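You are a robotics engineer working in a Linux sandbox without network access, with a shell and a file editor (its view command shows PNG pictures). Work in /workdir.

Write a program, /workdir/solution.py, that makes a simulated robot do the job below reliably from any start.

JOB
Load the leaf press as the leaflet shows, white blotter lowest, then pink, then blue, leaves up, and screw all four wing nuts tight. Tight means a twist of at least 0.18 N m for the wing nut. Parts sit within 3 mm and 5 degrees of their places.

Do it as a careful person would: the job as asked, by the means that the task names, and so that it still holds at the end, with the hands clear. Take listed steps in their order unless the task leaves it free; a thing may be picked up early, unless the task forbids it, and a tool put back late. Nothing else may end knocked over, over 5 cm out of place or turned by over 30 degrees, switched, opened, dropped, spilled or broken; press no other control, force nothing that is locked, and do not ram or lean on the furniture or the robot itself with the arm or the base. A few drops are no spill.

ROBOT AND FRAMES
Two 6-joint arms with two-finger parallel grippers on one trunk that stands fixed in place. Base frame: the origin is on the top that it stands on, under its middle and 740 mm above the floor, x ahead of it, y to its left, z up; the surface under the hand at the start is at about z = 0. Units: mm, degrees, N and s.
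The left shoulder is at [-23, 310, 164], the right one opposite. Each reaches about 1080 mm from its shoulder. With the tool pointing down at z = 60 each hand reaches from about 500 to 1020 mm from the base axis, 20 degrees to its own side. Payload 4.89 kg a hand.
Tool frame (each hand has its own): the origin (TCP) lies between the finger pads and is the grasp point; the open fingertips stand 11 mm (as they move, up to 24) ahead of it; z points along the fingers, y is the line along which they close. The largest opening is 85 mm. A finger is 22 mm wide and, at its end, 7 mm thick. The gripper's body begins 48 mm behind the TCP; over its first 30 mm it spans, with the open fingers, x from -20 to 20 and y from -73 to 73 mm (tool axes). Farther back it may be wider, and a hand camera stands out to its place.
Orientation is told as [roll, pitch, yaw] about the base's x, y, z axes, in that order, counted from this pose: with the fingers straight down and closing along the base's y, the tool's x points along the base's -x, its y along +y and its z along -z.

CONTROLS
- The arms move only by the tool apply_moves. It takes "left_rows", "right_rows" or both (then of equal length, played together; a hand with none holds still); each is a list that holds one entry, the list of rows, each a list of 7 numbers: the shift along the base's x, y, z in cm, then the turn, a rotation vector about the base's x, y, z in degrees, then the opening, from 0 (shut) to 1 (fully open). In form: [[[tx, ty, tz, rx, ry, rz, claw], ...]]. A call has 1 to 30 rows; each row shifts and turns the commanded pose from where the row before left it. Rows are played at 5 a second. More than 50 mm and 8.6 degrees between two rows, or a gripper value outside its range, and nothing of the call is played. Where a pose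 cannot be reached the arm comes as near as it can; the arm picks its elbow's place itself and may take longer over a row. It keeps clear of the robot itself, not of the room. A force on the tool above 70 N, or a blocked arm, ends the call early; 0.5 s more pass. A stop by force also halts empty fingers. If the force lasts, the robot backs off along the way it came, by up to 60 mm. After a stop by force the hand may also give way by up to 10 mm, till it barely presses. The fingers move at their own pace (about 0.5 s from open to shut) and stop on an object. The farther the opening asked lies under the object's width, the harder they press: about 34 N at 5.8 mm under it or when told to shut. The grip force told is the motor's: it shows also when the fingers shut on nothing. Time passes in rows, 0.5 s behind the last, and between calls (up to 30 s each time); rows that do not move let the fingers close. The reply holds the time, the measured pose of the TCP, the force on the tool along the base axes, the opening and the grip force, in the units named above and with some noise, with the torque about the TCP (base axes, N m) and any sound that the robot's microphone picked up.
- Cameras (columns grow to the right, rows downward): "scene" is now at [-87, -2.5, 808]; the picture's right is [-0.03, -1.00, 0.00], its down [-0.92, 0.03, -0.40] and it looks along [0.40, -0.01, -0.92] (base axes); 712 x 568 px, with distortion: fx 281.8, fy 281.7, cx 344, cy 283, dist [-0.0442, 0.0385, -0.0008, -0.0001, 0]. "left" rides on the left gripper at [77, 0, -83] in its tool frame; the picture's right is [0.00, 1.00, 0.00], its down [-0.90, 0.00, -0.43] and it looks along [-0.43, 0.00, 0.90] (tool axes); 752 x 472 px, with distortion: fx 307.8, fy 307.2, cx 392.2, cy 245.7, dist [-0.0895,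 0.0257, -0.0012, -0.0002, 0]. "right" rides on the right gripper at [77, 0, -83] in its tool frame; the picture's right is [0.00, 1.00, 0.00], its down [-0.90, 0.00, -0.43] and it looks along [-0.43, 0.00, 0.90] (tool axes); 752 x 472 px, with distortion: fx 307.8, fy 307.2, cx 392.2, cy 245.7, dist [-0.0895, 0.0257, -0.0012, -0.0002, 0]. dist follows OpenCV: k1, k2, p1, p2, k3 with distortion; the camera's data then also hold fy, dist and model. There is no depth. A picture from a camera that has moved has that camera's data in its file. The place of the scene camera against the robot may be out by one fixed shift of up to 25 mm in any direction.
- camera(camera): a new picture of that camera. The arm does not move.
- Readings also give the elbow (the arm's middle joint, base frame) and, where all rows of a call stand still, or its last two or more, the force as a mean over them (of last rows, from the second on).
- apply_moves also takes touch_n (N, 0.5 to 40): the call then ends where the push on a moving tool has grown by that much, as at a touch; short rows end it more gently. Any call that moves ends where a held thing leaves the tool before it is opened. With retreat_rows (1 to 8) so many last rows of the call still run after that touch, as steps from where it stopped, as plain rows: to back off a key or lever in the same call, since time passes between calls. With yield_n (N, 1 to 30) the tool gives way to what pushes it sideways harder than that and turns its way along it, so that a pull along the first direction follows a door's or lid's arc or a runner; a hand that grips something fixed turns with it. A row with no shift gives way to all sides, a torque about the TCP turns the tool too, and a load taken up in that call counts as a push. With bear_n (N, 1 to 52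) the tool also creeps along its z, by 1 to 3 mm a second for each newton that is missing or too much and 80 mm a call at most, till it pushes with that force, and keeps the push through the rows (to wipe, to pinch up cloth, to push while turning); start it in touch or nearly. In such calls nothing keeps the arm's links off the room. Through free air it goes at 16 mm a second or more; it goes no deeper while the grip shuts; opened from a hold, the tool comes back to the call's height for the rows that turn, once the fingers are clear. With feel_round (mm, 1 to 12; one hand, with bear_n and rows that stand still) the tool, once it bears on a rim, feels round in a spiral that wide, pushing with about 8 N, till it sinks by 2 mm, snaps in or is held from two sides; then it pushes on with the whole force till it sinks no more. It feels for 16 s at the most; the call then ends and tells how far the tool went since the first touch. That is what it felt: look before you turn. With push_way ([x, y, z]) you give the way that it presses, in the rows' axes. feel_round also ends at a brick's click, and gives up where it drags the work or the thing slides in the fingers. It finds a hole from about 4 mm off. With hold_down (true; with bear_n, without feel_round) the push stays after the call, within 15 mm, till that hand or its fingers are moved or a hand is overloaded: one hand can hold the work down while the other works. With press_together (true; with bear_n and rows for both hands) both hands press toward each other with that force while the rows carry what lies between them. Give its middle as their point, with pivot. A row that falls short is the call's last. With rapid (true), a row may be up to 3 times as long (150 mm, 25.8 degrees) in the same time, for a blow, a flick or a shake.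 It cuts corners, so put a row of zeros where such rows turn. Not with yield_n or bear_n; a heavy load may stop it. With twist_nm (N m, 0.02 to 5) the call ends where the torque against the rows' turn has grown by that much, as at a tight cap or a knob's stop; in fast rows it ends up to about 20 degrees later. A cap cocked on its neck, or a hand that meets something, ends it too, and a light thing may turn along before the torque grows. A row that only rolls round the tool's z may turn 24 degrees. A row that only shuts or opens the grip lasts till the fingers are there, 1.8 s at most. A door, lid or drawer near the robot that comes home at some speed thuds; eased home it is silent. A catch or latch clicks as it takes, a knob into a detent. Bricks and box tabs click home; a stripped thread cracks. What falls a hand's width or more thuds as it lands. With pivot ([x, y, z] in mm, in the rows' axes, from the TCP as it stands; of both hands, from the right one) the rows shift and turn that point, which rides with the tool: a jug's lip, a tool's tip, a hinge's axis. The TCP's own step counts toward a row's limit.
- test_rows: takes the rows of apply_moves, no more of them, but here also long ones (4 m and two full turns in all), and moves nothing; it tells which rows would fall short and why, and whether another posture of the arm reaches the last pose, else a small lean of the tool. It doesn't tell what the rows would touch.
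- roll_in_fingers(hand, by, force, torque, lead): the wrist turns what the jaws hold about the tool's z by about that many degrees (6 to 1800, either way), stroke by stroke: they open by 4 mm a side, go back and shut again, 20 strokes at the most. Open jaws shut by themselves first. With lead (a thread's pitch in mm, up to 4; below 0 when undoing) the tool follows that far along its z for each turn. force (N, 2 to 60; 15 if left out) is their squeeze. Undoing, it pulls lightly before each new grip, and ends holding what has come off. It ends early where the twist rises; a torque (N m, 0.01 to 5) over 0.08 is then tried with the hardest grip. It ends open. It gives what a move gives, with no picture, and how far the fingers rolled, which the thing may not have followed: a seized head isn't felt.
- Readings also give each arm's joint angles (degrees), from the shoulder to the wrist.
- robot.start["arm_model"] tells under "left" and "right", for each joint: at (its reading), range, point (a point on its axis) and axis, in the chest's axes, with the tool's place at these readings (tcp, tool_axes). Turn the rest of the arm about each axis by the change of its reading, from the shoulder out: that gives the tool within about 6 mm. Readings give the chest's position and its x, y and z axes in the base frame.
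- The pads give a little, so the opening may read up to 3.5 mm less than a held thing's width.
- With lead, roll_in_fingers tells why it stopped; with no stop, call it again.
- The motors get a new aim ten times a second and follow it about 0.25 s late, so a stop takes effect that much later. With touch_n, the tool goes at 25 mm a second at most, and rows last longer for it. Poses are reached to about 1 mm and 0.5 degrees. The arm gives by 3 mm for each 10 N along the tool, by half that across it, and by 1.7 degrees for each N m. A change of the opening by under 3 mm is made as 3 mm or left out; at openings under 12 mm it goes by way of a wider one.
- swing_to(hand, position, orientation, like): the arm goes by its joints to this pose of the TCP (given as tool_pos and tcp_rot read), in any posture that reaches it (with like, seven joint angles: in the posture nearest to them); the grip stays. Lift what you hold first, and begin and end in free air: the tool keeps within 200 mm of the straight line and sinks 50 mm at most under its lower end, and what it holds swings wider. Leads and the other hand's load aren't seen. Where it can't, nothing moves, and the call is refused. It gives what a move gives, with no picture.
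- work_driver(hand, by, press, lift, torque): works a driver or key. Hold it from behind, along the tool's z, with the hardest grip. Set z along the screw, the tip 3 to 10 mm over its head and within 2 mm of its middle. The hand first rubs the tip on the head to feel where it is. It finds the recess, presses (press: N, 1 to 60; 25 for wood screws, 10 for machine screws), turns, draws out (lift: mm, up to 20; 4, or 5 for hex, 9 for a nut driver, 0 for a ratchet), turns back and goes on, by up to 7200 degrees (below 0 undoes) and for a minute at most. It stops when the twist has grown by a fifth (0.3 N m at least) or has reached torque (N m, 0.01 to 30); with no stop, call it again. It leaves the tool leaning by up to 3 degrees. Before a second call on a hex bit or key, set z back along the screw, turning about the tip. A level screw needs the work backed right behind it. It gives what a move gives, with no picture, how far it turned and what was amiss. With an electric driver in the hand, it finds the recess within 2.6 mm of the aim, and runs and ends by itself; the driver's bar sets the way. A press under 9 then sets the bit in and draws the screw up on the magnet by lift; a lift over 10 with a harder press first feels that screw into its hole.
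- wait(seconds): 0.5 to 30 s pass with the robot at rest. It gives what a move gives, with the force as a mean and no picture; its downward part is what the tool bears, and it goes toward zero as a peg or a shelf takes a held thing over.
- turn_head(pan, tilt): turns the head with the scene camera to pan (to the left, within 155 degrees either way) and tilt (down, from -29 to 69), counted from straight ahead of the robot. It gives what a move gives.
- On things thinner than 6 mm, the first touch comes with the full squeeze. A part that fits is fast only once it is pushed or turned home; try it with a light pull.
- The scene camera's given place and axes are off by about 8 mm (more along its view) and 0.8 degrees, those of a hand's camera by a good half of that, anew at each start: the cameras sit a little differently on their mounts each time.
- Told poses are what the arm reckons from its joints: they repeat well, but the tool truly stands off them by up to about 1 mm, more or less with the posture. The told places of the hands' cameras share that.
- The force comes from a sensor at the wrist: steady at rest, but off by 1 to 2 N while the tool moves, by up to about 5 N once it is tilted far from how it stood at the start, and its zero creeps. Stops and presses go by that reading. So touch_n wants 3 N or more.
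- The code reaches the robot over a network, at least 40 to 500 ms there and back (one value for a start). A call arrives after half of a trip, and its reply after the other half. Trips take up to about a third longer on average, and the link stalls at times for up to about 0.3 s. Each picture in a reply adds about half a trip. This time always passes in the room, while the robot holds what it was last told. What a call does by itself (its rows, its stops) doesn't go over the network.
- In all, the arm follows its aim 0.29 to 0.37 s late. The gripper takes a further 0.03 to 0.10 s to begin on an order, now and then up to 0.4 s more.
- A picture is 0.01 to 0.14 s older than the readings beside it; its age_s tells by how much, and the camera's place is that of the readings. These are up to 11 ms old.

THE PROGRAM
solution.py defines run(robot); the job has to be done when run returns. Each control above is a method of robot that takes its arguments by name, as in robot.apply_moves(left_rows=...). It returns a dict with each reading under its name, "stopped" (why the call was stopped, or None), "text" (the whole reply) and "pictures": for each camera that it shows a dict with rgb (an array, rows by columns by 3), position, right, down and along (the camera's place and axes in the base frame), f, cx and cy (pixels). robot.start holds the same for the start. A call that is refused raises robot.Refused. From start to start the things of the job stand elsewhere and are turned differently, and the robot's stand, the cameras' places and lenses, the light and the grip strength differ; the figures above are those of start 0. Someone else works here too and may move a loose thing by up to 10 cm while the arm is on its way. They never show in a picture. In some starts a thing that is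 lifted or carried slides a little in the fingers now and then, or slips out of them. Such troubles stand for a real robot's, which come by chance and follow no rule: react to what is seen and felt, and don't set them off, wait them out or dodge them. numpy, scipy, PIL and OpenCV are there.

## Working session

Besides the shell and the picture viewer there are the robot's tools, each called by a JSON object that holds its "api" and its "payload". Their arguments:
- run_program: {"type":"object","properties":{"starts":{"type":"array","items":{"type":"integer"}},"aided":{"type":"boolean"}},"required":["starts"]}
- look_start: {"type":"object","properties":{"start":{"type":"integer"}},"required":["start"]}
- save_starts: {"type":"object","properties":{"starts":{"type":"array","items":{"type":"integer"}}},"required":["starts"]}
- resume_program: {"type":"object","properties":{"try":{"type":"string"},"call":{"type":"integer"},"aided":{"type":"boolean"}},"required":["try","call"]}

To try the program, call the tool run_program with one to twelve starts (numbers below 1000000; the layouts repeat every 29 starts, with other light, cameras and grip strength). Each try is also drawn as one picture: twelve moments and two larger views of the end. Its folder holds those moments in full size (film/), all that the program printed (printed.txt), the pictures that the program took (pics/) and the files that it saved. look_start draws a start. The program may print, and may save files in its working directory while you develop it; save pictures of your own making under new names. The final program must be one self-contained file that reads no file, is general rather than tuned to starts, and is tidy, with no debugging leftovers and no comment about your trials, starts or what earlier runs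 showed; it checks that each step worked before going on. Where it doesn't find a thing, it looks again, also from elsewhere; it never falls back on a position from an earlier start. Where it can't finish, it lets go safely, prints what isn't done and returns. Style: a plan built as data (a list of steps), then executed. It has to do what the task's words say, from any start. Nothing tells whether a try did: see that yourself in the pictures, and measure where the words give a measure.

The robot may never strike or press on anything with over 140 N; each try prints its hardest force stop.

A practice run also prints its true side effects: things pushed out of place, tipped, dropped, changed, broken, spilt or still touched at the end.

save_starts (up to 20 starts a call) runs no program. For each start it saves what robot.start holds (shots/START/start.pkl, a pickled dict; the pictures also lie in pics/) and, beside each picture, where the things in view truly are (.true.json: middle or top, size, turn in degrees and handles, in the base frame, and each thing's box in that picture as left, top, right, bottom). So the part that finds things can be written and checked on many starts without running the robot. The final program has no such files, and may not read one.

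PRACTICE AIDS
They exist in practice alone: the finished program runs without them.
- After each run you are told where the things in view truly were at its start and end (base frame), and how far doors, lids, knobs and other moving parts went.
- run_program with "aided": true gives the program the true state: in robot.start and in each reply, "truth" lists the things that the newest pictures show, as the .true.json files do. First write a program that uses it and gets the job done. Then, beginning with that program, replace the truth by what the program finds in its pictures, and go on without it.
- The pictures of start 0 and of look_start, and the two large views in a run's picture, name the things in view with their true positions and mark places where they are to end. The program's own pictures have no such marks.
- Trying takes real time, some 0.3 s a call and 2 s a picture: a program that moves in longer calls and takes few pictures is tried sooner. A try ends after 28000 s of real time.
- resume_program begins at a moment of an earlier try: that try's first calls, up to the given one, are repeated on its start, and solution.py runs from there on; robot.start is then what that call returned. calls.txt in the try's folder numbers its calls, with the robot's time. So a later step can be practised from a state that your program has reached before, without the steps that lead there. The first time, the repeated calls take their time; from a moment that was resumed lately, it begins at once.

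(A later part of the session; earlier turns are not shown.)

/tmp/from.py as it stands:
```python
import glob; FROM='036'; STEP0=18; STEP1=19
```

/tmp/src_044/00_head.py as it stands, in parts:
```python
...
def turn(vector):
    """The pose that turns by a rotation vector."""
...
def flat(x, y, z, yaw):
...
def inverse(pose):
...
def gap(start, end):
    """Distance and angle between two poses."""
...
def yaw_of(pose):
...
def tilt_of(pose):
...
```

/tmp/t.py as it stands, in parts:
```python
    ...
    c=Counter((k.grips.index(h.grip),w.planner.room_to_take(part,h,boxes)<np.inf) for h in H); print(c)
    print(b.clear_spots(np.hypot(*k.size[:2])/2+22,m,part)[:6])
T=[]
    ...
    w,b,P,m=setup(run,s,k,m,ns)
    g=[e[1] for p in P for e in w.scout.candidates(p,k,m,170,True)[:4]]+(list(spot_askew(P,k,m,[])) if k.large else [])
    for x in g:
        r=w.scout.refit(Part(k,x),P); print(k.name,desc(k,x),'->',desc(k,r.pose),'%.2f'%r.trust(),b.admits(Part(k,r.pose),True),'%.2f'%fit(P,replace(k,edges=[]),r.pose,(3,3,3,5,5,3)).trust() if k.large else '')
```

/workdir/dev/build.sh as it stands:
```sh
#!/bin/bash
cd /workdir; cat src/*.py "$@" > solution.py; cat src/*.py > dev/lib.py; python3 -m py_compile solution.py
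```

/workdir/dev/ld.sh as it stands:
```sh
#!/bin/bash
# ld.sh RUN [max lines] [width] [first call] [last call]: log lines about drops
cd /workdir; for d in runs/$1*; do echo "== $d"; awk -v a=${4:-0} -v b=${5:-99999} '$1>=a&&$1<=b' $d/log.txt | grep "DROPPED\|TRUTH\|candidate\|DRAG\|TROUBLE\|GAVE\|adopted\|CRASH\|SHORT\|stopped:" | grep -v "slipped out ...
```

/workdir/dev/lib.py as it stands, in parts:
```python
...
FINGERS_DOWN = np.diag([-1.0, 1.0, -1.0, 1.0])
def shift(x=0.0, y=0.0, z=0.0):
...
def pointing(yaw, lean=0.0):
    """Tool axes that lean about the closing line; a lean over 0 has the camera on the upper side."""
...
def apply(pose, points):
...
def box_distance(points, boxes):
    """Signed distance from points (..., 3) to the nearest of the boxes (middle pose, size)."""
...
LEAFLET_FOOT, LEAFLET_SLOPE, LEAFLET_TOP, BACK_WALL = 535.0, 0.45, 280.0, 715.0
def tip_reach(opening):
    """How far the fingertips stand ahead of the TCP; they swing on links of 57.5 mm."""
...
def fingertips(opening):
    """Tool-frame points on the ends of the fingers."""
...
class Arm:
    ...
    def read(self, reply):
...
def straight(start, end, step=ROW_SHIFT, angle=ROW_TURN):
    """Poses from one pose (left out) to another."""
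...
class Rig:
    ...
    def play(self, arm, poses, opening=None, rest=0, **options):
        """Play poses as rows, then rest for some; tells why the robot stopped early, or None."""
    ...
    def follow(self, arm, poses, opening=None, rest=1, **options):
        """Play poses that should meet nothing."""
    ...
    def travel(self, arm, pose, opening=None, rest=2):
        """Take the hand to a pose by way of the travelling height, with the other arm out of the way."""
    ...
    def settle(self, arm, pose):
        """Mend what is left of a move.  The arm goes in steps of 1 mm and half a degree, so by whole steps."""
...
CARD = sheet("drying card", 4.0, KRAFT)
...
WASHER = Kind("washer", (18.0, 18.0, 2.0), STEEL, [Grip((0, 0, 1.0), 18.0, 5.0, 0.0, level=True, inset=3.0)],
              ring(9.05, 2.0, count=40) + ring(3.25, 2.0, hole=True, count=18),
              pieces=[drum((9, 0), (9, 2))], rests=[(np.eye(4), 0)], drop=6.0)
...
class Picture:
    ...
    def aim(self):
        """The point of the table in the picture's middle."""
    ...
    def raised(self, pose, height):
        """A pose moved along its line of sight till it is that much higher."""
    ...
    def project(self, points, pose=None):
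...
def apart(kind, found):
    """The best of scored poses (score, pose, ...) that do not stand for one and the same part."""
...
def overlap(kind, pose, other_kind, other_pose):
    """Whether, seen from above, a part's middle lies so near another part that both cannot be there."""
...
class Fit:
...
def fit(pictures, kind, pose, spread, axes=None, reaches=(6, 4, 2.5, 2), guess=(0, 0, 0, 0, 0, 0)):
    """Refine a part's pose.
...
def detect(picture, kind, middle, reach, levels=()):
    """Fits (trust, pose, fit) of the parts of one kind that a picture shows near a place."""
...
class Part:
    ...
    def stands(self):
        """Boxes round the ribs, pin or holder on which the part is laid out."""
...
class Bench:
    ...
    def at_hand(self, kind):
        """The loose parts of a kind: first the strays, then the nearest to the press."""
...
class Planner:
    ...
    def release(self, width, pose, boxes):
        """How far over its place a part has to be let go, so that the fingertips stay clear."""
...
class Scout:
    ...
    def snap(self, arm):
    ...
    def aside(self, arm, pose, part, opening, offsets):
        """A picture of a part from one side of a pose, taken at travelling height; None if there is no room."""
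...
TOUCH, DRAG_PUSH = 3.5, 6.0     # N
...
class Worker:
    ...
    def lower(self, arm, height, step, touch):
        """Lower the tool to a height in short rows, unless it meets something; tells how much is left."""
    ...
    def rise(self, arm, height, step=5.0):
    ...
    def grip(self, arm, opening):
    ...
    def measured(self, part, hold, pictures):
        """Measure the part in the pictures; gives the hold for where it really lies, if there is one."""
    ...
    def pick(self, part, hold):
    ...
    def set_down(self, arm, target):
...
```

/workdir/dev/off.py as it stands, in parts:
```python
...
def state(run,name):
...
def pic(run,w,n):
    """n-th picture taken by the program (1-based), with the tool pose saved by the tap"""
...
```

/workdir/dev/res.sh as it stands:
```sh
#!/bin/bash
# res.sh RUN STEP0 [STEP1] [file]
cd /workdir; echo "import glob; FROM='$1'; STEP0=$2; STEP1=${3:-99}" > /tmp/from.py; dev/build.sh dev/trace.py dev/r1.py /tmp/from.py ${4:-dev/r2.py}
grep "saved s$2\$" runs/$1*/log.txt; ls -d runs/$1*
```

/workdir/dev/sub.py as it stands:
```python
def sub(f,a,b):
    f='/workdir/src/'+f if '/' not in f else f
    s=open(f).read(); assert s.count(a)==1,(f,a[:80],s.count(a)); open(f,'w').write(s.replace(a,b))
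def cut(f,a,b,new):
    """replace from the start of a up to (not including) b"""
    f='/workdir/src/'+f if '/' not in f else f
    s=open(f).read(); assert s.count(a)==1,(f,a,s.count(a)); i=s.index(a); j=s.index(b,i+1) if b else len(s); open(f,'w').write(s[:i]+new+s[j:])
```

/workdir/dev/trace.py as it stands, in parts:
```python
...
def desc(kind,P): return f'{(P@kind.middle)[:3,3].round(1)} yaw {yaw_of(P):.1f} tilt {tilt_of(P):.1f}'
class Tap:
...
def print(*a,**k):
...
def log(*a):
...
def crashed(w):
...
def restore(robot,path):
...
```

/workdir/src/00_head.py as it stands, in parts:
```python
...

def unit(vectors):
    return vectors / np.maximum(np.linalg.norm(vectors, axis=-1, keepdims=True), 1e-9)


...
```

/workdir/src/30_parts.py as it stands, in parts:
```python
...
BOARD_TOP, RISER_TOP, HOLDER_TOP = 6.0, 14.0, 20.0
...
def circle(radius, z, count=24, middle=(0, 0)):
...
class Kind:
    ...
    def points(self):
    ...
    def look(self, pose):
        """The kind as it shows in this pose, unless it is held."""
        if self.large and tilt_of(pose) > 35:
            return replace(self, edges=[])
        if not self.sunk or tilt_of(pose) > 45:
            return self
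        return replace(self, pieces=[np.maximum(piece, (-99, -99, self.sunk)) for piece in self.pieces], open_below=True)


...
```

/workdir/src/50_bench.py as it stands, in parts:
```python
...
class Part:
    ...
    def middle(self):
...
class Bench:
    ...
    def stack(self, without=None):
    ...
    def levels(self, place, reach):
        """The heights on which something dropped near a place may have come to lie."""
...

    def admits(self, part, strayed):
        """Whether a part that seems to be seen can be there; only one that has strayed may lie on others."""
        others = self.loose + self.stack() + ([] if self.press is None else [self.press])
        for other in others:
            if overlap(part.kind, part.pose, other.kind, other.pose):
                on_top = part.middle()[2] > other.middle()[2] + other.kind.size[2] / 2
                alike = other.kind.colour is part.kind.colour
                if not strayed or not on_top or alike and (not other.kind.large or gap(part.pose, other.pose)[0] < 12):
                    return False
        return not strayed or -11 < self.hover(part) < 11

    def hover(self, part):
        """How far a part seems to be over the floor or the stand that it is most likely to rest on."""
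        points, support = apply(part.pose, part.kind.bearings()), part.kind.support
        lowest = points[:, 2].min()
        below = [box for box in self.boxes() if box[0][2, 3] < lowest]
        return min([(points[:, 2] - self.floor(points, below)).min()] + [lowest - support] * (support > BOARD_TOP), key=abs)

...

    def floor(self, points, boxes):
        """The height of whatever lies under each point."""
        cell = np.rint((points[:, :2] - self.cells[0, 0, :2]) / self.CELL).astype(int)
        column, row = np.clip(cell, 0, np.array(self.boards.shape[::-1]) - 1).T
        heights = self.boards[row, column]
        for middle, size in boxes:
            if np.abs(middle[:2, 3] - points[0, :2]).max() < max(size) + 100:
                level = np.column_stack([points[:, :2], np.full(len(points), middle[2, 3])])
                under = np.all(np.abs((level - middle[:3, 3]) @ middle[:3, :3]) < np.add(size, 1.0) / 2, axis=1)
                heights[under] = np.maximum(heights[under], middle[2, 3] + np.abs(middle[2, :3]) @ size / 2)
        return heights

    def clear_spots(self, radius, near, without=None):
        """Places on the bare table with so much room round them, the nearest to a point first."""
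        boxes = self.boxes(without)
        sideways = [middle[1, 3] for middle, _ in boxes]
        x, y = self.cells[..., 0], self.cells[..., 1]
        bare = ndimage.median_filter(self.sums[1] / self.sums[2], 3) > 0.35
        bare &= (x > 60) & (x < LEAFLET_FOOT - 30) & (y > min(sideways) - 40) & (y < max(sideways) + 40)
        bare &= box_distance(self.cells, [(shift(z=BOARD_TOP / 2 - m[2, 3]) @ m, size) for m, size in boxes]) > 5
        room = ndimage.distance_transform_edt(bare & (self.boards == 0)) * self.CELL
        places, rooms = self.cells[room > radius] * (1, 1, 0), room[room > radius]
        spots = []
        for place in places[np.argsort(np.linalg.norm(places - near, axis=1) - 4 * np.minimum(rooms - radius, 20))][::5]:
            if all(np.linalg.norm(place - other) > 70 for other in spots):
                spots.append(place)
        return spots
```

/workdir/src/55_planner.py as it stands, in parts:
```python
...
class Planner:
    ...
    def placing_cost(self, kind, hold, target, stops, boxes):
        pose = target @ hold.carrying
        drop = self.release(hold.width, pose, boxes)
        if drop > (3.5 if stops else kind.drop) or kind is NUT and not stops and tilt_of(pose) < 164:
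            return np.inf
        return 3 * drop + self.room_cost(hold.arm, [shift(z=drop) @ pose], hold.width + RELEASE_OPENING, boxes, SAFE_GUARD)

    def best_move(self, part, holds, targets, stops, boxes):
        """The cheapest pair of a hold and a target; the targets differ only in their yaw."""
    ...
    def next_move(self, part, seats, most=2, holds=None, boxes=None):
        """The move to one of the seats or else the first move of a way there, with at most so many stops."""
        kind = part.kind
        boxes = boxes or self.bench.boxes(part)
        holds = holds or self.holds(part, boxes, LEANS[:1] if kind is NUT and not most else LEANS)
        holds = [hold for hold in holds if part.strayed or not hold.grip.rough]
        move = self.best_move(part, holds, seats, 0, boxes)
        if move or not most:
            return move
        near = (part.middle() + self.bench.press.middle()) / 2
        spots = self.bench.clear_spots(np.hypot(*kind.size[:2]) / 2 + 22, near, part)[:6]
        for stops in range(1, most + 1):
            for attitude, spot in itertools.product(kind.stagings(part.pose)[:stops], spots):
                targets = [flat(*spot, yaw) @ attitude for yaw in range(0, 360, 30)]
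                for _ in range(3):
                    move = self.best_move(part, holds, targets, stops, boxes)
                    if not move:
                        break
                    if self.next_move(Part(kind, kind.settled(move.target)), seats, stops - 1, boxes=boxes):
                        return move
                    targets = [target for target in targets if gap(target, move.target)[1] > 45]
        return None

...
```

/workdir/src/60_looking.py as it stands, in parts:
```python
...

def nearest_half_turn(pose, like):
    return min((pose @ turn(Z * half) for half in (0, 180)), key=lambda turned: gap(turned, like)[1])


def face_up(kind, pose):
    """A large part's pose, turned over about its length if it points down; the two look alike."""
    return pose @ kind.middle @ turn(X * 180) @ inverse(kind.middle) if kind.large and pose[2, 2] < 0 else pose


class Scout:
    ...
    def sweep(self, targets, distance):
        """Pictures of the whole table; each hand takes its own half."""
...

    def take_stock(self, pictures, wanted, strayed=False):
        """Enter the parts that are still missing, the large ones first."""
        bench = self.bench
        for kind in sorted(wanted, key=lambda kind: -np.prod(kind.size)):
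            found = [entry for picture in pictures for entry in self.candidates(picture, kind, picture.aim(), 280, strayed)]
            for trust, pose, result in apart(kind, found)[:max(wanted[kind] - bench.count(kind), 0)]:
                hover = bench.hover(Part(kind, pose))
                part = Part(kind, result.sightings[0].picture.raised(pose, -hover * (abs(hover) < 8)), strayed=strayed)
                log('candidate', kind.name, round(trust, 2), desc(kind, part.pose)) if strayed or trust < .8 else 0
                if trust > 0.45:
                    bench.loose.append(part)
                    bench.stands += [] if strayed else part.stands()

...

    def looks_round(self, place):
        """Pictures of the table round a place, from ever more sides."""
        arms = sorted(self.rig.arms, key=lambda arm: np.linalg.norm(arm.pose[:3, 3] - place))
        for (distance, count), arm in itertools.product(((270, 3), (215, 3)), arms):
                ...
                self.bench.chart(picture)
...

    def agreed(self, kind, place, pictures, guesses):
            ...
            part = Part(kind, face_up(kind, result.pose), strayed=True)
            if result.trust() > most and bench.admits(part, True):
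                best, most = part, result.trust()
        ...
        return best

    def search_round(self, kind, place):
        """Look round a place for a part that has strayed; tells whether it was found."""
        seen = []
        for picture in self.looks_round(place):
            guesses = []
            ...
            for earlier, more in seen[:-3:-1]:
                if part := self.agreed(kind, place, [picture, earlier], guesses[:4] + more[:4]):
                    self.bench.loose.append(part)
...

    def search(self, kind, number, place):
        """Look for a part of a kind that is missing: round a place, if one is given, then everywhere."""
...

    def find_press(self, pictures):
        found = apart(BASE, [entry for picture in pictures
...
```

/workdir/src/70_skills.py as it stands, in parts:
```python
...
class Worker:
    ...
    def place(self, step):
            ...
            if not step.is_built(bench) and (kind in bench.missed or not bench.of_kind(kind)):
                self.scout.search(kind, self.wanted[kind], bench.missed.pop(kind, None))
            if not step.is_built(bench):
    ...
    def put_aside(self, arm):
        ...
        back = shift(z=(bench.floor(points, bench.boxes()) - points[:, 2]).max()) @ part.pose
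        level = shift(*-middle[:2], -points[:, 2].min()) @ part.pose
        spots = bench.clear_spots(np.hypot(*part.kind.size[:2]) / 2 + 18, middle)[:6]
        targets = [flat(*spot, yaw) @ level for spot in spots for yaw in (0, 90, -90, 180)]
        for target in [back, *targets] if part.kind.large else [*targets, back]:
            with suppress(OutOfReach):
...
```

```bash
cd /workdir && cat > /tmp/m.py <<'E'
from off import *
lib.log=lambda *a:None
ims=[]
for run in ['044_start6','044_start7','043_start31','043_start34']:
    w=state(run,'s6'); b=w.bench
    for p in state(run,'s3').bench.loose: b.stands+=p.stands()
    boxes=b.boxes()
    bare=ndimage.median_filter(b.sums[1]/b.sums[2],3)>0.35
    im=np.zeros((*bare.shape,3),np.uint8); im[bare]=(120,120,120); im[b.boards>0]+=np.uint8([100,30,0])
    occ=box_distance(b.cells,[(shift(z=3-m[2,3])@m,s) for m,s in boxes])<0
    im[occ]=(0,0,255); ims.append(im[::-1])
cv2.imwrite('/tmp/m.png',cv2.resize(np.hstack(ims),None,fx=1.6,fy=1.6,interpolation=0))
E
dev/py /tmp/m.py
```

```text
(no output)
```

View /tmp/m.png

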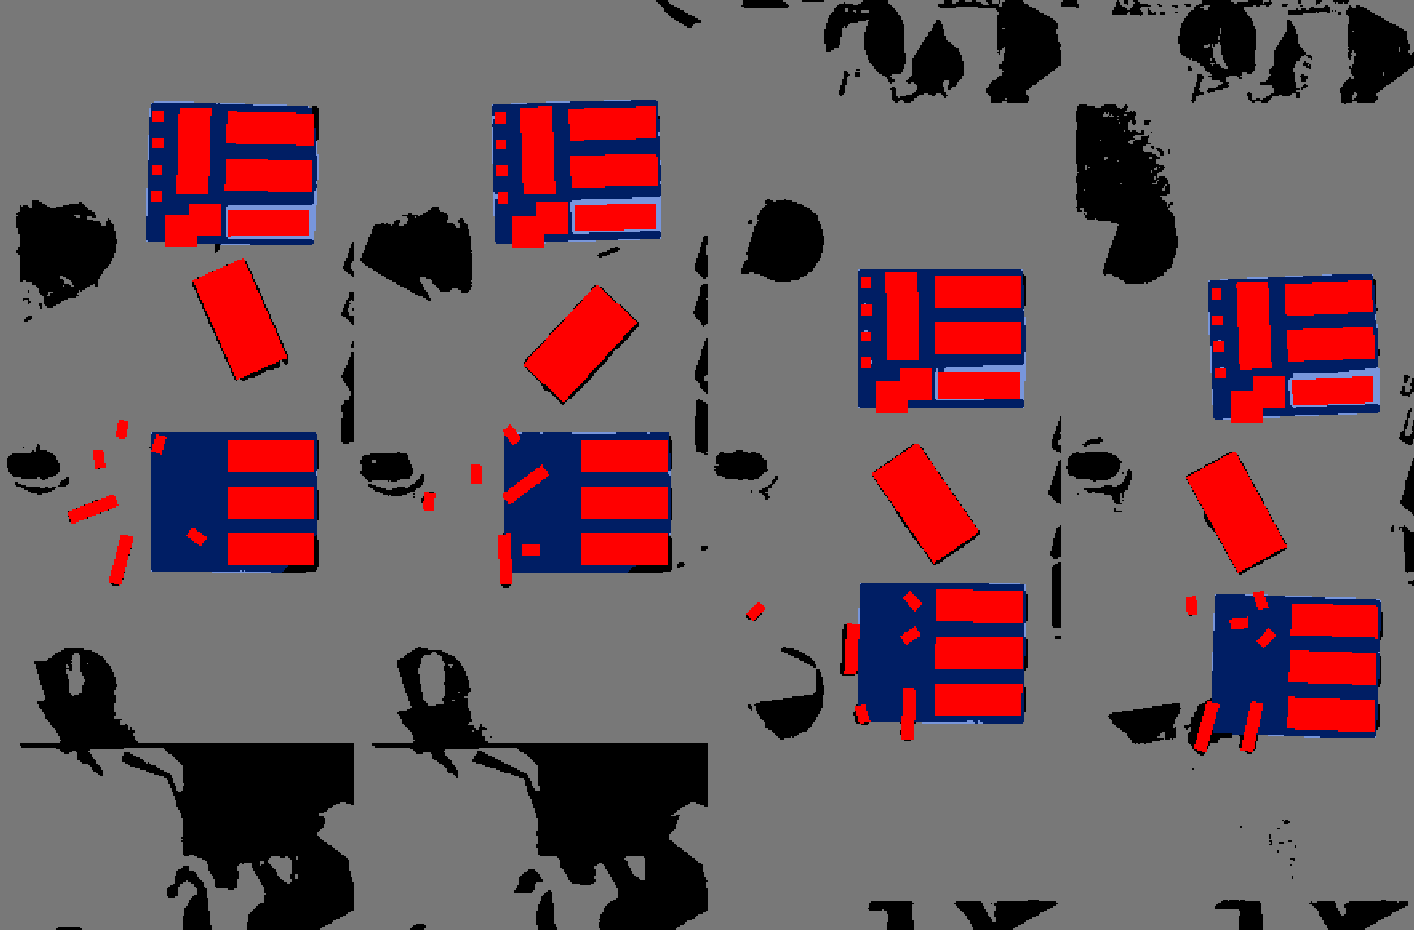

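```bash
cd /workdir && cat > /tmp/e.py <<'E'
from sub import *
cut('50_bench.py','    def clear_spots(',None,'''    def clear_spots(self, kind, near, without=None):
        """For some spots of the bare table, the nearest to a point first, the level poses that leave room for a part."""
        boxes = self.boxes(without)
        sideways = [middle[1, 3] for middle, _ in boxes]
        x, y = self.cells[..., 0], self.cells[..., 1]
        bare = ndimage.median_filter(self.sums[1] / self.sums[2], 3) > 0.35
        bare &= (x > 60) & (x < LEAFLET_FOOT - 30) & (y > min(sideways) - 40) & (y < max(sideways) + 40)
        bare &= box_distance(self.cells, [(shift(z=BOARD_TOP / 2 - m[2, 3]) @ m, size) for m, size in boxes]) > 5
        radius = (kind.size[1] if kind.large else max(kind.size)) / 2 + 22
        room = ndimage.distance_transform_edt(bare & (self.boards == 0)) * self.CELL - radius
        places, yaws = self.cells[room > 0][::3] * (1, 1, 0), np.arange(0, 360, 30)
        ends = circle((kind.size[0] - kind.size[1]) / 2 * kind.large, 0, len(yaws))
        rooms = np.minimum(*(room[self.cell(places[:, None] + sign * ends)] for sign in (1, -1)))
        spots = []
        for index in np.argsort(np.linalg.norm(places - near, axis=1) - 4 * np.clip(rooms, 0, 20).mean(1)):
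            if rooms[index].max() > 0 and all(np.linalg.norm(places[index] - other[0][:3, 3]) > 70 for other in spots):
                spots.append([flat(*places[index], yaw) for yaw in yaws[rooms[index] > 0]])
        return spots[:6]
''')
sub('50_bench.py','''    def floor(self, points, boxes):
        """The height of whatever lies under each point."""
        cell = np.rint((points[:, :2] - self.cells[0, 0, :2]) / self.CELL).astype(int)
        column, row = np.clip(cell, 0, np.array(self.boards.shape[::-1]) - 1).T
        heights = self.boards[row, column]
''','''    def cell(self, points):
        """The row and the column of the map at each point."""
        cell = np.rint((points[..., 1::-1] - self.cells[0, 0, 1::-1]) / self.CELL).astype(int)
        return tuple(np.moveaxis(np.clip(cell, 0, np.array(self.boards.shape) - 1), -1, 0))

    def floor(self, points, boxes):
        """The height of whatever lies under each point."""
        heights = self.boards[self.cell(points)]
''')
cut('50_bench.py','    def admits(','    def hover(','''    def admits(self, part):
        """Whether a part that seems to be seen can be there; only one that has strayed may lie on others."""
        for other in self.loose + self.stack() + [self.press]:
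            if overlap(part.kind, part.pose, other.kind, other.pose):
                distance, degrees = gap(part.pose, nearest_half_turn(other.pose, part.pose))
                distinct = other.kind.large and (distance > 12 or degrees > 10)
                if not part.strayed or other.kind.colour is part.kind.colour and not distinct:
                    return False
        return not part.strayed or -11 < self.hover(part) < 11

''')
sub('55_planner.py','''        spots = self.bench.clear_spots(np.hypot(*kind.size[:2]) / 2 + 22, near, part)[:6]
''','''        spots = self.bench.clear_spots(kind, near, part)
''')
sub('55_planner.py','targets = [flat(*spot, yaw) @ attitude for yaw in range(0, 360, 30)]','targets = [pose @ attitude for pose in spot]')
sub('55_planner.py','''                    move = self.best_move(part, holds, targets, stops, boxes)
                    if not move:''','''                    move = targets and self.best_move(part, holds, targets, stops, boxes)
                    if not move:''')
sub('70_skills.py','''        level = shift(*-middle[:2], -points[:, 2].min()) @ part.pose
        spots = bench.clear_spots(np.hypot(*part.kind.size[:2]) / 2 + 18, middle)[:6]
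        targets = [flat(*spot, yaw) @ level for spot in spots for yaw in (0, 90, -90, 180)]
''','''        level = inverse(flat(*middle[:2], points[:, 2].min(), yaw_of(part.pose))) @ part.pose
        targets = [pose @ level for spot in bench.clear_spots(part.kind, middle)
                   for pose in sorted(spot, key=lambda pose: gap(pose @ level, part.pose)[1])]
''')
# looking
cut('60_looking.py','def nearest_half_turn(','def face_up(','')
sub('00_head.py','def unit(vectors):','''def nearest_half_turn(pose, like):
    return min((pose @ turn(Z * half) for half in (0, 180)), key=lambda turned: gap(turned, like)[1])


def unit(vectors):''')
cut('60_looking.py','    def take_stock(','    def looks_round(','''    def take_stock(self, pictures, wanted):
        """Enter the parts as they are laid out, the large ones first."""
        bench = self.bench
        for kind in sorted(wanted, key=lambda kind: -np.prod(kind.size)):
            found = [entry for picture in pictures for entry in self.candidates(picture, kind, picture.aim(), 280, False)]
            for trust, pose, result in apart(kind, found)[:wanted[kind]]:
                hover = bench.hover(Part(kind, pose))
                part = Part(kind, result.sightings[0].picture.raised(pose, -hover * (abs(hover) < 8)))
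                log('candidate', kind.name, round(trust, 2), desc(kind, part.pose)) if trust < .8 else 0
                if trust > 0.45:
                    bench.loose.append(part)
                    bench.stands += part.stands()

    def candidates(self, picture, kind, place, reach, strayed):
        """Parts of a kind (trust, pose, fit) that a picture shows near a place and that are not yet known."""
        found = detect(picture, kind, place, reach, self.bench.levels(place, reach) if strayed else ())
        return [entry for entry in found if self.bench.admits(Part(kind, entry[1], strayed=strayed))]

''')
sub('60_looking.py','bench.admits(part, True)','bench.admits(part)')
sub('60_looking.py','guesses[:4] + more[:4]','guesses[:12] + more[:12]')
cut('60_looking.py','    def search(self','    def find_press(self','''    def search(self, kind, place):
        """Look for a part of a kind that is missing: round a place, if one is given, then everywhere."""
        if place is None or not self.search_round(kind, place):
            found = [entry for picture in self.sweep(*next(self.sweeps))
                     for entry in self.candidates(picture, kind, picture.aim(), 280, True)]
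            any(self.search_round(kind, Part(kind, pose).middle(), 3) for _, pose, _ in apart(kind, found)[:3])

''')
sub('60_looking.py','''    def search_round(self, kind, place):
        """Look round a place for a part that has strayed; tells whether it was found."""
        seen = []
        for picture in self.looks_round(place):''','''    def search_round(self, kind, place, most=None):
        """Look round a place, at most so often, for a part that has strayed; tells whether it was found."""
        seen = []
        for picture in itertools.islice(self.looks_round(place), most):''')
sub('70_skills.py','self.scout.search(kind, self.wanted[kind], bench.missed.pop(kind, None))','self.scout.search(kind, bench.missed.pop(kind, None))')
sub('30_parts.py','if self.large and tilt_of(pose) > 35:','if self.large and tilt_of(pose) > 10:')
E
dev/py /tmp/e.py && dev/build.sh dev/trace.py dev/r1.py && sed -i 's/b.clear_spots(np.hypot(\*k.size\[:2\])\/2+22,m,part)\[:6\]/[(s[0][:2,3],len(s)) for s in b.clear_spots(k,m,part)]); mv=w.planner.next_move(part,PLAN[st].seats()); print(mv and (mv.hold.arm.name,mv.hold.lean,k.grips.index(mv.hold.grip),mv.stops,desc(k,mv.target))/; s/b.admits(Part(k,r.pose),True)/b.admits(Part(k,r.pose,strayed=True))/; s/170,True)\[:4\]/170,True)[:12]/' /tmp/t.py && time dev/py /tmp/t.py 2>&1 | cut -c1-220 | grep -v " 0\.0[0-9] "| head -60
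```

```text
[19.4  8.5 57. ] yaw -20.3 tilt 34.1 [-0.2  0.5  0.8]
444
Counter({(9, True): 55, (18, True): 55, (7, True): 52, (14, True): 52, (10, True): 50, (16, True): 44, (5, False): 32, (6, False): 16, (16, False): 16, (8, False): 12, (19, False): 12, (10, False): 10, (7, False): 8, (12
[(array([211., 198.]), 2), (array([181., 264.]), 2), (array([139., 204.]), 6), (array([166., 138.]), 2), (array([139., 561.]), 2)]
('right', 18, 7, 1, '[206.4 221.5  16.4] yaw 120.0 tilt 31.4')
[ 4.2 20.7 47.4] yaw 2.2 tilt 74.8 [-0.   1.   0.3]
260
Counter({(14, True): 52, (10, True): 50, (12, True): 49, (16, True): 35, (18, True): 29, (16, False): 13, (12, False): 11, (10, False): 10, (14, False): 8, (18, False): 3})
[(array([250., 303.]), 2), (array([190., 264.]), 4), (array([172., 195.]), 4), (array([154., 126.]), 2), (array([121., 567.]), 2)]
('left', 0, 10, 1, '[239.  309.4  24.1] yaw -120.0 tilt 52.0')
pressing plate [371.  269.7  29.7] yaw 114.3 tilt 0.2 -> [370.8 270.1  40.4] yaw 113.5 tilt 1.6 0.45 False 0.83
pressing plate [366.4 279.3  28. ] yaw 114.5 tilt 0.7 -> [368.2 276.9  38.1] yaw 113.1 tilt 0.9 0.44 False 0.82
pressing plate [361.  285.6   7.2] yaw 114.3 tilt 0.3 -> [359.1 285.2   5.4] yaw 114.0 tilt 0.8 0.41 True 0.50
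pressing plate [367.4 279.9  28.4] yaw 114.4 tilt 0.3 -> [368.3 276.8  37.8] yaw 113.1 tilt 0.6 0.46 False 0.82
pressing plate [363.  284.3   9.8] yaw 114.3 tilt 0.1 -> [362.4 281.7  18.7] yaw 114.1 tilt 0.7 0.39 True 0.50
pressing plate [370.6 274.9  38.6] yaw -66.3 tilt 18.3 -> [370.4 272.4  46.4] yaw -66.4 tilt 16.4 0.83 True 0.82
pressing plate [370.7 275.1  39.5] yaw -66.6 tilt 17.7 -> [370.4 272.4  46.3] yaw -66.4 tilt 16.4 0.82 True 0.82
pressing plate [370.4 274.6  39.4] yaw -66.4 tilt 18.5 -> [370.4 272.4  46.4] yaw -66.5 tilt 16.4 0.82 True 0.81
pressing plate [371.3 273.7  40.8] yaw -66.2 tilt 19.3 -> [370.4 272.4  46.3] yaw -66.4 tilt 16.4 0.82 True 0.82
end stop [327.3 421.9  10.1] yaw 57.2 tilt 89.9 -> [327.6 421.5   6.3] yaw 52.9 tilt 89.8 0.42 True 
end stop [327.4 422.3  23.5] yaw 73.4 tilt 89.7 -> [327.3 422.1  23.6] yaw 71.5 tilt 89.6 0.52 True 
end stop [321.4 405.6  24.3] yaw 0.1 tilt 0.0 -> [322.9 405.8  29. ] yaw 0.5 tilt 1.1 0.44 True 
end stop [331.5 434.7  30.1] yaw 0.1 tilt 0.3 -> [331.6 435.1  29. ] yaw 0.2 tilt 1.2 0.67 True 
end stop [331.9 435.5  26. ] yaw -0.2 tilt 0.3 -> [331.7 435.3  28.1] yaw -0.1 tilt 1.3 0.58 True 
end stop [321.3 405.8  28.5] yaw 0.0 tilt 0.1 -> [323.  405.8  29. ] yaw 0.4 tilt 1.4 0.50 True 
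end stop [321.2 406.2  39.8] yaw -0.0 tilt 0.0 -> [322.3 406.1  34.6] yaw -0.2 tilt 0.2 0.33 True 
end stop [324.1 407.3  40. ] yaw -0.1 tilt 1.2 -> [323.4 408.   44.8] yaw 0.2 tilt 1.8 0.45 False 
end stop [323.7 405.7  24.5] yaw -0.0 tilt 0.7 -> [323.  405.8  29.1] yaw 0.0 tilt 1.5 0.44 True 
end stop [323.6 406.   28.1] yaw -0.1 tilt 0.4 -> [322.8 405.9  32.8] yaw 0.0 tilt 1.4 0.36 True 
end stop [329.7 420.4  19.8] yaw 57.9 tilt 89.8 -> [329.2 420.3  15.3] yaw 49.9 tilt 89.9 0.36 True 
end stop [329.5 419.6  10.1] yaw 59.0 tilt 89.8 -> [329.1 420.5  15.3] yaw 55.7 tilt 89.8 0.40 True 
end stop [328.8 418.2  30.3] yaw 83.7 tilt 89.9 -> [329.8 421.5  29.7] yaw 69.3 tilt 89.8 0.32 True 
end stop [334.7 433.7  40.8] yaw 0.0 tilt 0.1 -> [334.6 433.2  40.8] yaw -0.0 tilt 0.4 0.15 True 
washer [339.5 257.6  37.6] yaw -0.0 tilt 0.0 -> [339.6 257.6  40.1] yaw -0.0 tilt 0.2 1.00 True 
washer [339.5 257.7  41.6] yaw -0.0 tilt 0.0 -> [339.7 257.7  40.2] yaw -0.0 tilt 0.2 1.00 True 
washer [339.6 257.7  43.2] yaw -0.0 tilt 0.0 -> [339.7 257.7  40.2] yaw -0.0 tilt 0.2 1.00 True 
washer [339.6 257.7  45. ] yaw 0.0 tilt 0.0 -> [339.7 257.7  40.3] yaw -0.0 tilt 0.2 1.00 True 
washer [339.6 257.7  47.1] yaw 0.0 tilt 0.0 -> [339.7 257.7  40.3] yaw 0.0 tilt 0.2 1.00 True 
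washer [332.6 166.3  45.6] yaw -0.0 tilt 0.6 -> [332.9 168.7  51.9] yaw -0.0 tilt 0.5 0.82 True 
washer [332.7 168.1  50.3] yaw -0.0 tilt 0.5 -> [332.9 168.8  52.1] yaw -0.0 tilt 0.4 0.82 True 
washer [332.8 169.   52.6] yaw -0.0 tilt 0.2 -> [332.9 168.8  52.1] yaw -0.0 tilt 0.3 0.82 True 
washer [332.9 170.   55.1] yaw 0.0 tilt 0.1 -> [332.9 168.8  52.1] yaw 0.0 tilt 0.2 0.82 True 
washer [331.2 159.7  26.7] yaw -0.0 tilt 0.2 -> [331.4 160.4  29.1] yaw -0.0 tilt 0.9 0.26 True 
washer [339.2 257.6  25. ] yaw -0.0 tilt 0.0 -> [339.6 257.6  39.8] yaw -0.0 tilt 0.3 1.00 True 
washer [339.2 257.6  25.1] yaw -0.0 tilt 0.0 -> [339.6 257.6  39.8] yaw -0.0 tilt 0.3 1.00 True 
washer [339.4 257.2  38.7] yaw -0.0 tilt 0.5 -> [339.6 257.6  40.1] yaw -0.0 tilt 0.6 1.00 True 
washer [339.6 257.5  39.8] yaw -0.0 tilt 0.3 -> [339.7 257.6  40.2] yaw -0.0 tilt 0.5 1.00 True 
washer [339.8 257.8  40.6] yaw -0.0 tilt 0.1 -> [339.7 257.7  40.2] yaw -0.0 tilt 0.3 1.00 True 
washer [340.  258.1  41.6] yaw 0.0 tilt 0.1 -> [339.7 257.7  40.2] yaw -0.0 tilt 0.2 1.00 True 
washer [340.3 258.5  42.9] yaw 0.4 tilt 0.4 -> [339.7 257.7  40.3] yaw 0.4 tilt 0.2 1.00 True 
washer [338.5 255.8  34.8] yaw -0.0 tilt 0.6 -> [339.6 257.6  40. ] yaw -0.0 tilt 0.7 1.00 True 
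washer [338.5 255.9  34.9] yaw -0.0 tilt 0.6 -> [339.6 257.6  40. ] yaw -0.0 tilt 0.7 1.00 True 
washer [401.1 242.5  50.8] yaw 0.0 tilt 0.3 -> [402.7 238.1  43. ] yaw 0.0 tilt 0.2 0.38 False 
washer [400.7 243.4  53.2] yaw 0.0 tilt 0.1 -> [402.6 238.3  43.3] yaw 0.0 tilt 0.1 0.35 False 
washer [334.3 172.1  56.2] yaw 0.0 tilt 0.3 -> [332.9 168.8  52.2] yaw -0.0 tilt 0.1 0.82 True 
washer [331.9 165.5  48.1] yaw -0.0 tilt 0.2 -> [332.9 168.7  51.9] yaw -0.0 tilt 0.3 0.82 True 
real	0m31.883s
user	0m31.463s
sys	0m0.465s
```

```bash
cd /workdir && cat > /tmp/v.py <<'E'
from off import *
ims=[]
for run,s,m,ns in [('044_start6','s3',(327,422,15),[24,25,26,33]),('044_start7','s15',(336,210,45),[281,289,282,283])]:
    w=state(run,s); row=[]
    for n in ns:
        p=pic(run,w,n); u=p.project(np.array(m,float)); 
        row.append(cv2.resize(cv2.getRectSubPix(np.uint8(p.rgb[...,::-1]),(170,170),tuple(map(float,u))),None,fx=2.2,fy=2.2,interpolation=cv2.INTER_CUBIC))
    ims.append(np.hstack(row))
cv2.imwrite('/tmp/v.png',np.vstack(ims))
E
dev/py /tmp/v.py; dev/ld.sh 044_start6 8 140 0 140
```

```text
== runs/044_start6
104 p24 DROPPED end stop row 17 at [322. 411. 104.]
108 p25 TRUTH end stop [301.0, 460.0, 29.0] -92.0 0 [7.0, 51.0]
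108 p25 TRUTH end stop [327.0, 422.0, 10.0] -19.0 90 [4.0, 16.0]
108 p25 candidate end stop 0.87 [327.3 421.9 10.] yaw 56.5 tilt 89.9
```

View /tmp/v.png

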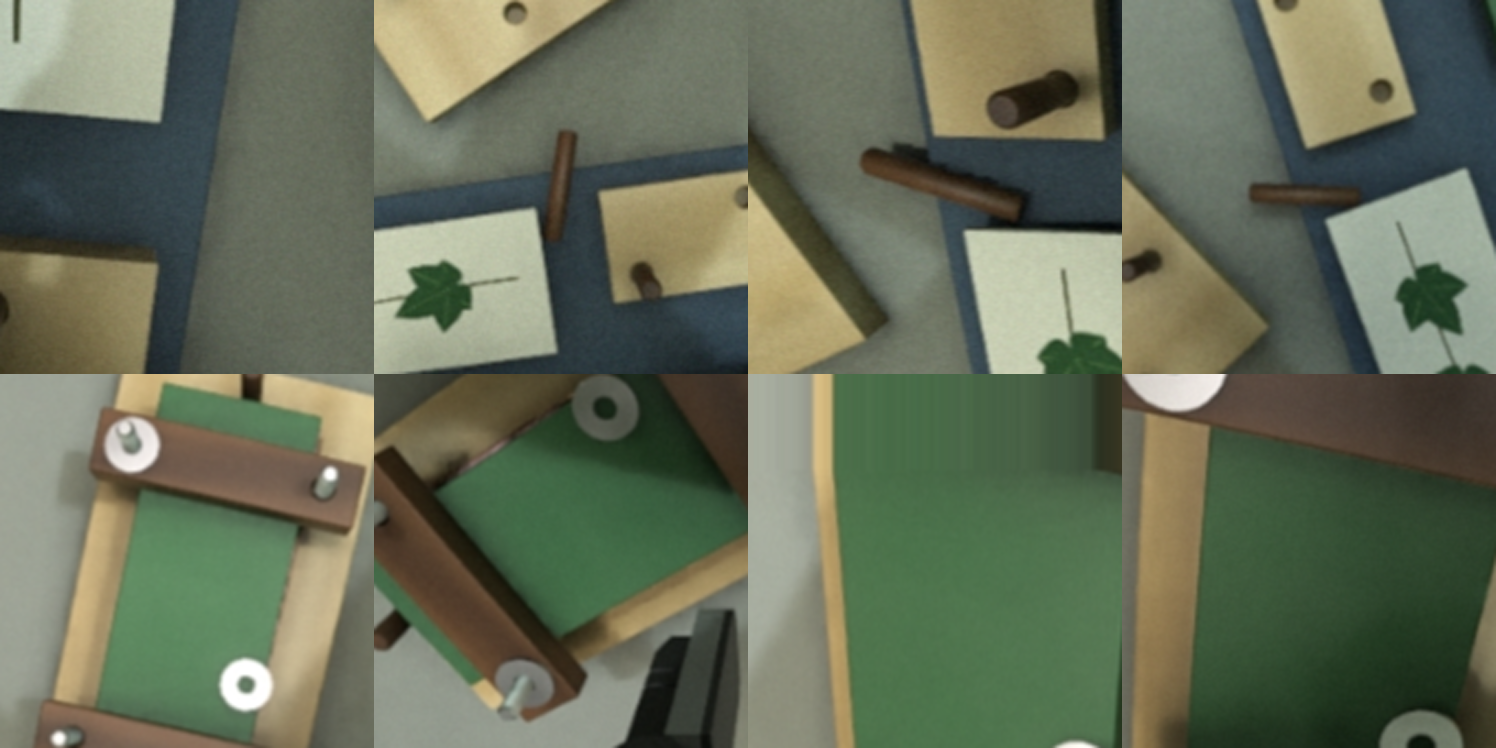

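```bash
cd /workdir && cat dev/r2.py && cat > dev/x4.py <<'E'
def stage(w,kind,near=None):
    b,pl=w.bench,w.planner; part=b.at_hand(kind)[0]; boxes=b.boxes(part)
    for spot in b.clear_spots(kind,np.array([200.,220,0]) if near is None else near,part):
        holds=[h for h in pl.holds(part,boxes,(0,10,-10)) if not h.grip.rough]
        mv=pl.best_move(part,holds,spot,1,boxes)
        if mv: break
    h=mv.hold; arm=h.arm
    pic=w.scout.aside(arm,part.pose@h.tool,part,h.opening,((60,60),(0,70))); h=w.measured(part,h,[pic])
    w.rig.travel(arm,shift(z=25)@part.pose@h.tool,h.opening); h=w.measured(part,h,[pic,w.scout.snap(arm)])
    w.pick(part,h); w.set_down(arm,mv.target); return arm,b.loose[-1]
def run(robot):
    w=restore(Tap(robot),glob.glob(f'/workdir/runs/{FROM}*/s{STEP0}.pkl')[0]); b=w.bench; rig=w.rig
    for p in b.loose: b.stands+=p.stands()
    try:
        arm,part=stage(w,WASHER); yaw=yaw_of(arm.pose@FINGERS_DOWN)
        for lean,inset,press,asked in [(l,i,p,a) for l,i in((0,11),(8,3),(18,2)) for p in(3,10,25) for a in(17,15.5,13)]:
            rig.travel(arm,shift(*part.middle()[:2],90)@pointing(yaw,0),29)
            r=max((fit([p],WASHER,e[1],(2,2,.05,.1,.1,1)) for p in [w.scout.snap(arm)] for e in [(0,shift(*x[1][:2,3],0)) for x in detect(p,WASHER,part.middle(),60,[0])[:3]]),key=Fit.trust)
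            part.pose=shift(*r.pose[:2,3],0)
            P=pointing(yaw,lean); on=np.sign(P[2,0])*(inset-11)*X+(tip_reach(18))*Z if lean else tip_reach(18)*Z
            P[:3,3]=part.pose[:3,3]-P[:3,:3]@on; P[2,3]-=apply(P,fingertips(29))[:,2].min()
            rig.follow(arm,straight(arm.pose,shift(z=6)@P,15),29); rig.settle(arm,shift(z=6)@P)
            w.lower(arm,P[2,3]+2,2,5)
            rig.play(arm,straight(arm.pose,shift(z=P[2,3]-.33*press-arm.pose[2,3])@arm.pose,1),rest=2)
            f0,z0=arm.force[2],arm.pose[2,3]-P[2,3]
            w.grip(arm,asked); o1,s1,f1,z1=arm.opening,arm.squeeze,arm.force[2],arm.pose[2,3]-P[2,3]
            rig.play(arm,straight(arm.pose,shift(z=12+.33*press)@arm.pose,2),rest=2); o2,s2=arm.opening,arm.squeeze
            rig.play(arm,straight(arm.pose,shift(x=40)@arm.pose,40)+[arm.pose],rest=2)
            out=rig.robot.camera(camera=arm.name); T=out['truth']; T=T['things'] if isinstance(T,dict) else T
            t=min((t for t in T if 'washer' in t['name']),key=lambda t:np.hypot(*(np.array(t['centre'])-part.middle())[:2]))
            log('EXP',lean,press,asked,'| f %.0f z %.1f | o %.1f s %.0f f %.0f z %.1f | o %.1f s %.0f | o %.1f s %.0f'%(f0,z0,o1,s1,f1,z1,o2,s2,arm.opening,arm.squeeze),t['centre'][2],t['tilt'])
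            rig.play(arm,straight(arm.pose,shift(z=2)@P,3),rest=1); w.grip(arm,29); w.rise(arm,15)
        arm,part=stage(w,CARD,np.array([150.,150,0]))
        for push,sign in ((3,1),(6,-1),(12,1),(20,-1),(6,1),(12,-1)):
            pose=shift(*part.middle()[:2],4)@pointing(yaw_of(arm.pose@FINGERS_DOWN))@shift(z=-tip_reach(0)); way=sign*40*part.pose[:3,1]
            rig.travel(arm,shift(z=20)@pose,0); w.lower(arm,pose[2,3]-8,2,TOUCH)
            rig.play(arm,[arm.pose]*3+straight(arm.pose,shift(*way)@arm.pose,6),bear_n=push); f=arm.force; w.rise(arm,60)
            out=rig.robot.camera(camera=arm.name); T=out['truth']; T=T['things'] if isinstance(T,dict) else T
            t=min((t for t in T if 'card' in t['name']),key=lambda t:np.hypot(*(np.array(t['centre'])-part.middle())[:2]))
            log('EXP drag',push,way,f,np.array(t['centre'])-part.middle()); part.pose[:2,3]=t['centre'][:2]
    except Exception: crashed(w)
E
dev/res.sh 044_start6 3 99 dev/x4.py
```

```text
def run(robot):
    w=restore(Tap(robot),glob.glob('/workdir/runs/%s*/s%d.pkl'%(FROM,STEP0))[0]); steps(w,STEP0,STEP1)
90 p22 202s saved s3
runs/044_start6
```

{"api": "resume_program", "payload": {"try": "044_start6", "call": 90, "aided": true}}

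```text
start 6: the program ran to its end; ended at 202 s after 0 calls; force stops 0; side effects: none; picture: runs/045_start6/film.png
truly, at the start (base frame, mm): leaf press base middle [368.0, 274.0, 34.0], turned 114.0 degrees; end stop middle [302.0, 460.0, 29.0], turned -92.0 degrees; end stop middle [257.0, 438.0, 29.0], turned -92.0 degrees; ivy blotter middle [419.0, 455.0, 16.0], turned -2.0 degrees; drying card middle [425.0, -158.0, 16.0], turned 0.0 degrees; fern blotter middle [424.0, 631.0, 16.0], turned -2.0 degrees; drying card middle [425.0, 18.0, 16.0], turned 0.0 degrees; willow blotter middle [422.0, 543.0, 16.0], turned -2.0 degrees; drying card middle [425.0, -70.0, 16.0], turned 0.0 degrees; pressing plate middle [281.0, 589.0, 19.0], turned -92.0 degrees; clamp batten middle [91.0, -83.0, 6.0], turned -159.0 degrees; clamp batten middle [144.0, -179.0, 6.0], turned 75.0 degrees; wide washer middle [215.0, 654.0, 15.0], turned -92.0 degrees; wide washer middle [213.0, 604.0, 15.0], turned -92.0 degrees; wide washer middle [212.0, 554.0, 15.0], turned -92.0 degrees; wide washer middle [211.0, 504.0, 15.0], turned -92.0 degrees
truly, at the end (base frame, mm): leaf press base middle [368.0, 274.0, 34.0], turned 114.0 degrees; end stop middle [302.0, 460.0, 29.0], turned -92.0 degrees; end stop middle [257.0, 438.0, 29.0], turned -92.0 degrees; ivy blotter middle [419.0, 455.0, 16.0], turned -2.0 degrees; drying card middle [425.0, -158.0, 16.0], turned 0.0 degrees; fern blotter middle [424.0, 631.0, 16.0], turned -2.0 degrees; drying card middle [425.0, 18.0, 16.0], turned 0.0 degrees; willow blotter middle [422.0, 543.0, 16.0], turned -2.0 degrees; drying card middle [425.0, -70.0, 16.0], turned 0.0 degrees; pressing plate middle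 [281.0, 589.0, 19.0], turned -92.0 degrees; clamp batten middle [91.0, -83.0, 6.0], turned -159.0 degrees; clamp batten middle [144.0, -179.0, 6.0], turned 75.0 degrees; wide washer middle [215.0, 654.0, 15.0], turned -92.0 degrees; wide washer middle [213.0, 604.0, 15.0], turned -92.0 degrees; wide washer middle [212.0, 554.0, 15.0], turned -92.0 degrees; wide washer middle [211.0, 504.0, 15.0], turned -92.0 degrees
AttributeError("'NoneType' object has no attribute 'hold'") @
```

```bash
cd /workdir && python3 - <<'E'
s=open('dev/x4.py').read()
a=s.index("    b,pl=w.bench"); z=s.index("    h=mv.hold")
s=s[:a]+'''    b,pl=w.bench,w.planner
    for part,spot in [(p,s) for p in b.at_hand(kind) for s in b.clear_spots(kind,np.array([200.,220,0]) if near is None else near,p)]:
        boxes=b.boxes(part); holds=[h for h in pl.holds(part,boxes) if not h.grip.rough]
        mv=pl.best_move(part,holds,spot,1,boxes)
        if mv: break
'''+s[z:]
open('dev/x4.py','w').write(s)
E
cat > /tmp/q.py <<'E'
from off import *
w=state('044_start6','s3'); b,pl=w.bench,w.planner
for p in b.loose: b.stands+=p.stands()
for kind in (WASHER,CARD):
  for part in b.at_hand(kind):
    boxes=b.boxes(part); holds=pl.holds(part,boxes); S=b.clear_spots(kind,np.array([200.,220,0]),part)
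    mv=pl.best_move(part,holds,S[0],1,boxes); print(desc(kind,part.pose),len(holds),S[0][0][:3,3],mv and (mv.hold.arm.name,mv.hold.lean), min(pl.release(h.width,S[0][0]@h.carrying,boxes) for h in holds))
E
dev/py /tmp/q.py
```

```text
[211.  503.8  15.1] yaw -0.0 tilt 0.4 360 [202. 219.   0.] None 4.224110727944168
[212.4 553.7  15.1] yaw -0.0 tilt 0.4 360 [202. 219.   0.] None 4.2216688186427715
[213.5 604.   15. ] yaw -0.0 tilt 0.2 360 [202. 219.   0.] None 4.271152434893096
[214.9 654.   15. ] yaw -0.0 tilt 0.2 360 [202. 219.   0.] None 4.270242033882851
[425.2  17.9  16.8] yaw -0.1 tilt 0.5 300 [196. 219.   0.] None 4.2124007373834464
[425.1 -70.2  16.6] yaw -0.1 tilt 0.5 300 [196. 219.   0.] None 4.248873669165593
[ 426.  -157.5   16.6] yaw -0.1 tilt 0.7 300 [196. 219.   0.] None 4.261269393437472
```

```bash
cd /workdir && dev/py - <<'E'
from sub import *
sub('55_planner.py','if drop > (3.5 if stops else kind.drop) or','if drop > max(kind.drop, 3.5 * bool(stops)) or')
E
dev/res.sh 044_start6 3 99 dev/x4.py; dev/py /tmp/q.py
```

```text
90 p22 202s saved s3
runs/044_start6
[211.  503.8  15.1] yaw -0.0 tilt 0.4 360 [202. 219.   0.] ('left', -18) 4.224110727944168
[212.4 553.7  15.1] yaw -0.0 tilt 0.4 360 [202. 219.   0.] ('left', 18) 4.2216688186427715
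[213.5 604.   15. ] yaw -0.0 tilt 0.2 360 [202. 219.   0.] ('left', 10) 4.271152434893096
[214.9 654.   15. ] yaw -0.0 tilt 0.2 360 [202. 219.   0.] ('left', 10) 4.270242033882851
[425.2  17.9  16.8] yaw -0.1 tilt 0.5 300 [196. 219.   0.] ('right', 0) 4.2124007373834464
[425.1 -70.2  16.6] yaw -0.1 tilt 0.5 300 [196. 219.   0.] ('right', 0) 4.248873669165593
[ 426.  -157.5   16.6] yaw -0.1 tilt 0.7 300 [196. 219.   0.] ('right', 0) 4.261269393437472
```

{"api": "resume_program", "payload": {"try": "044_start6", "call": 90, "aided": true}}

```text
start 6: the program ran to its end; ended at 254 s after 29 calls; force stops 0; side effects: none; picture: runs/046_start6/film.png
truly, at the start (base frame, mm): leaf press base middle [368.0, 274.0, 34.0], turned 114.0 degrees; end stop middle [302.0, 460.0, 29.0], turned -92.0 degrees; end stop middle [257.0, 438.0, 29.0], turned -92.0 degrees; ivy blotter middle [419.0, 455.0, 16.0], turned -2.0 degrees; drying card middle [425.0, -158.0, 16.0], turned 0.0 degrees; fern blotter middle [424.0, 631.0, 16.0], turned -2.0 degrees; drying card middle [425.0, 18.0, 16.0], turned 0.0 degrees; willow blotter middle [422.0, 543.0, 16.0], turned -2.0 degrees; drying card middle [425.0, -70.0, 16.0], turned 0.0 degrees; pressing plate middle [281.0, 589.0, 19.0], turned -92.0 degrees; clamp batten middle [91.0, -83.0, 6.0], turned -159.0 degrees; clamp batten middle [144.0, -179.0, 6.0], turned 75.0 degrees; wide washer middle [215.0, 654.0, 15.0], turned -92.0 degrees; wide washer middle [213.0, 604.0, 15.0], turned -92.0 degrees; wide washer middle [212.0, 554.0, 15.0], turned -92.0 degrees; wide washer middle [211.0, 504.0, 15.0], turned -92.0 degrees
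truly, at the end (base frame, mm): leaf press base middle [368.0, 274.0, 34.0], turned 114.0 degrees; ivy blotter middle [419.0, 455.0, 16.0], turned -2.0 degrees; drying card middle [425.0, -158.0, 16.0], turned 0.0 degrees; fern blotter middle [424.0, 631.0, 16.0], turned -2.0 degrees; drying card middle [425.0, 18.0, 16.0], turned 0.0 degrees; willow blotter middle [422.0, 543.0, 16.0], turned -2.0 degrees; drying card middle [425.0, -70.0, 16.0], turned 0.0 degrees; clamp batten middle [91.0, -83.0, 6.0], turned -159.0 degrees; clamp batten middle [144.0, -179.0, 6.0], turned 75.0 degrees; wide washer middle [203.0, 219.0, 1.0], turned -86.0 degrees; wing nut middle [147.0, 68.0, 7.0], turned 79.0 degrees; wing nut middle [104.0, 11.0, 7.0], turned -82.0 degrees; wing nut middle [215.0, 39.0, 13.0], turned -105.0 degrees; wing nut middle [286.0, -135.0, 13.0], turned 144.0 degrees; parts board middle [355.0, -70.0, 7.0], turned -90.0 degrees; parts board middle [352.0, 545.0, 9.0], turned -92.0 degrees
OutOfReach('the left hand fell short') @
```

```bash
cd /workdir && tail -8 runs/046_start6/log.txt | cut -c1-400
```

```text
97 p2 refit free 0.76 hover -0.5 rest 0.69
97 p2 seen 2 [210.8 504.5 15.] yaw 0.0 tilt 0.9 q 0.69 s 1.00 c 0.60
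99 p2 gripped 17.3 18.3 [0.1 -0.9 0.9] [-0.1 -0. -0.2] False
105 p3 held [0.5 -0.3 -0. -0.1 0. -0.] 0.68 [1.4 -0.3 -0.6 -0.1 0. -0.] 0.79
107 p3 touch [0.9 -0.5 -0.2] [0.3 -0.6 0.9]
119 p4 SHORT left [202.8 218.8 25.8] [0. 0. -4.8] [0. 0. 0.] q [21.6 -22.5 158.9 136.1 89.9 -128.9] other [-99.8 -12.3 107.9 95.8 90.1 -58.1] own [19.2 22.2] left hand would fall short: row 1 (row 1: the arm would meet the robot's body; short by 5.0 mm and 0.0 degrees; no clear posture reaches the last pose from here; it does with the tool turned by [13.0, 7.0, 0.0] degrees about the base axes)
119 p4 CRASH OutOfReach('the left hand fell short') @ 
119 p4 254s saved end
```

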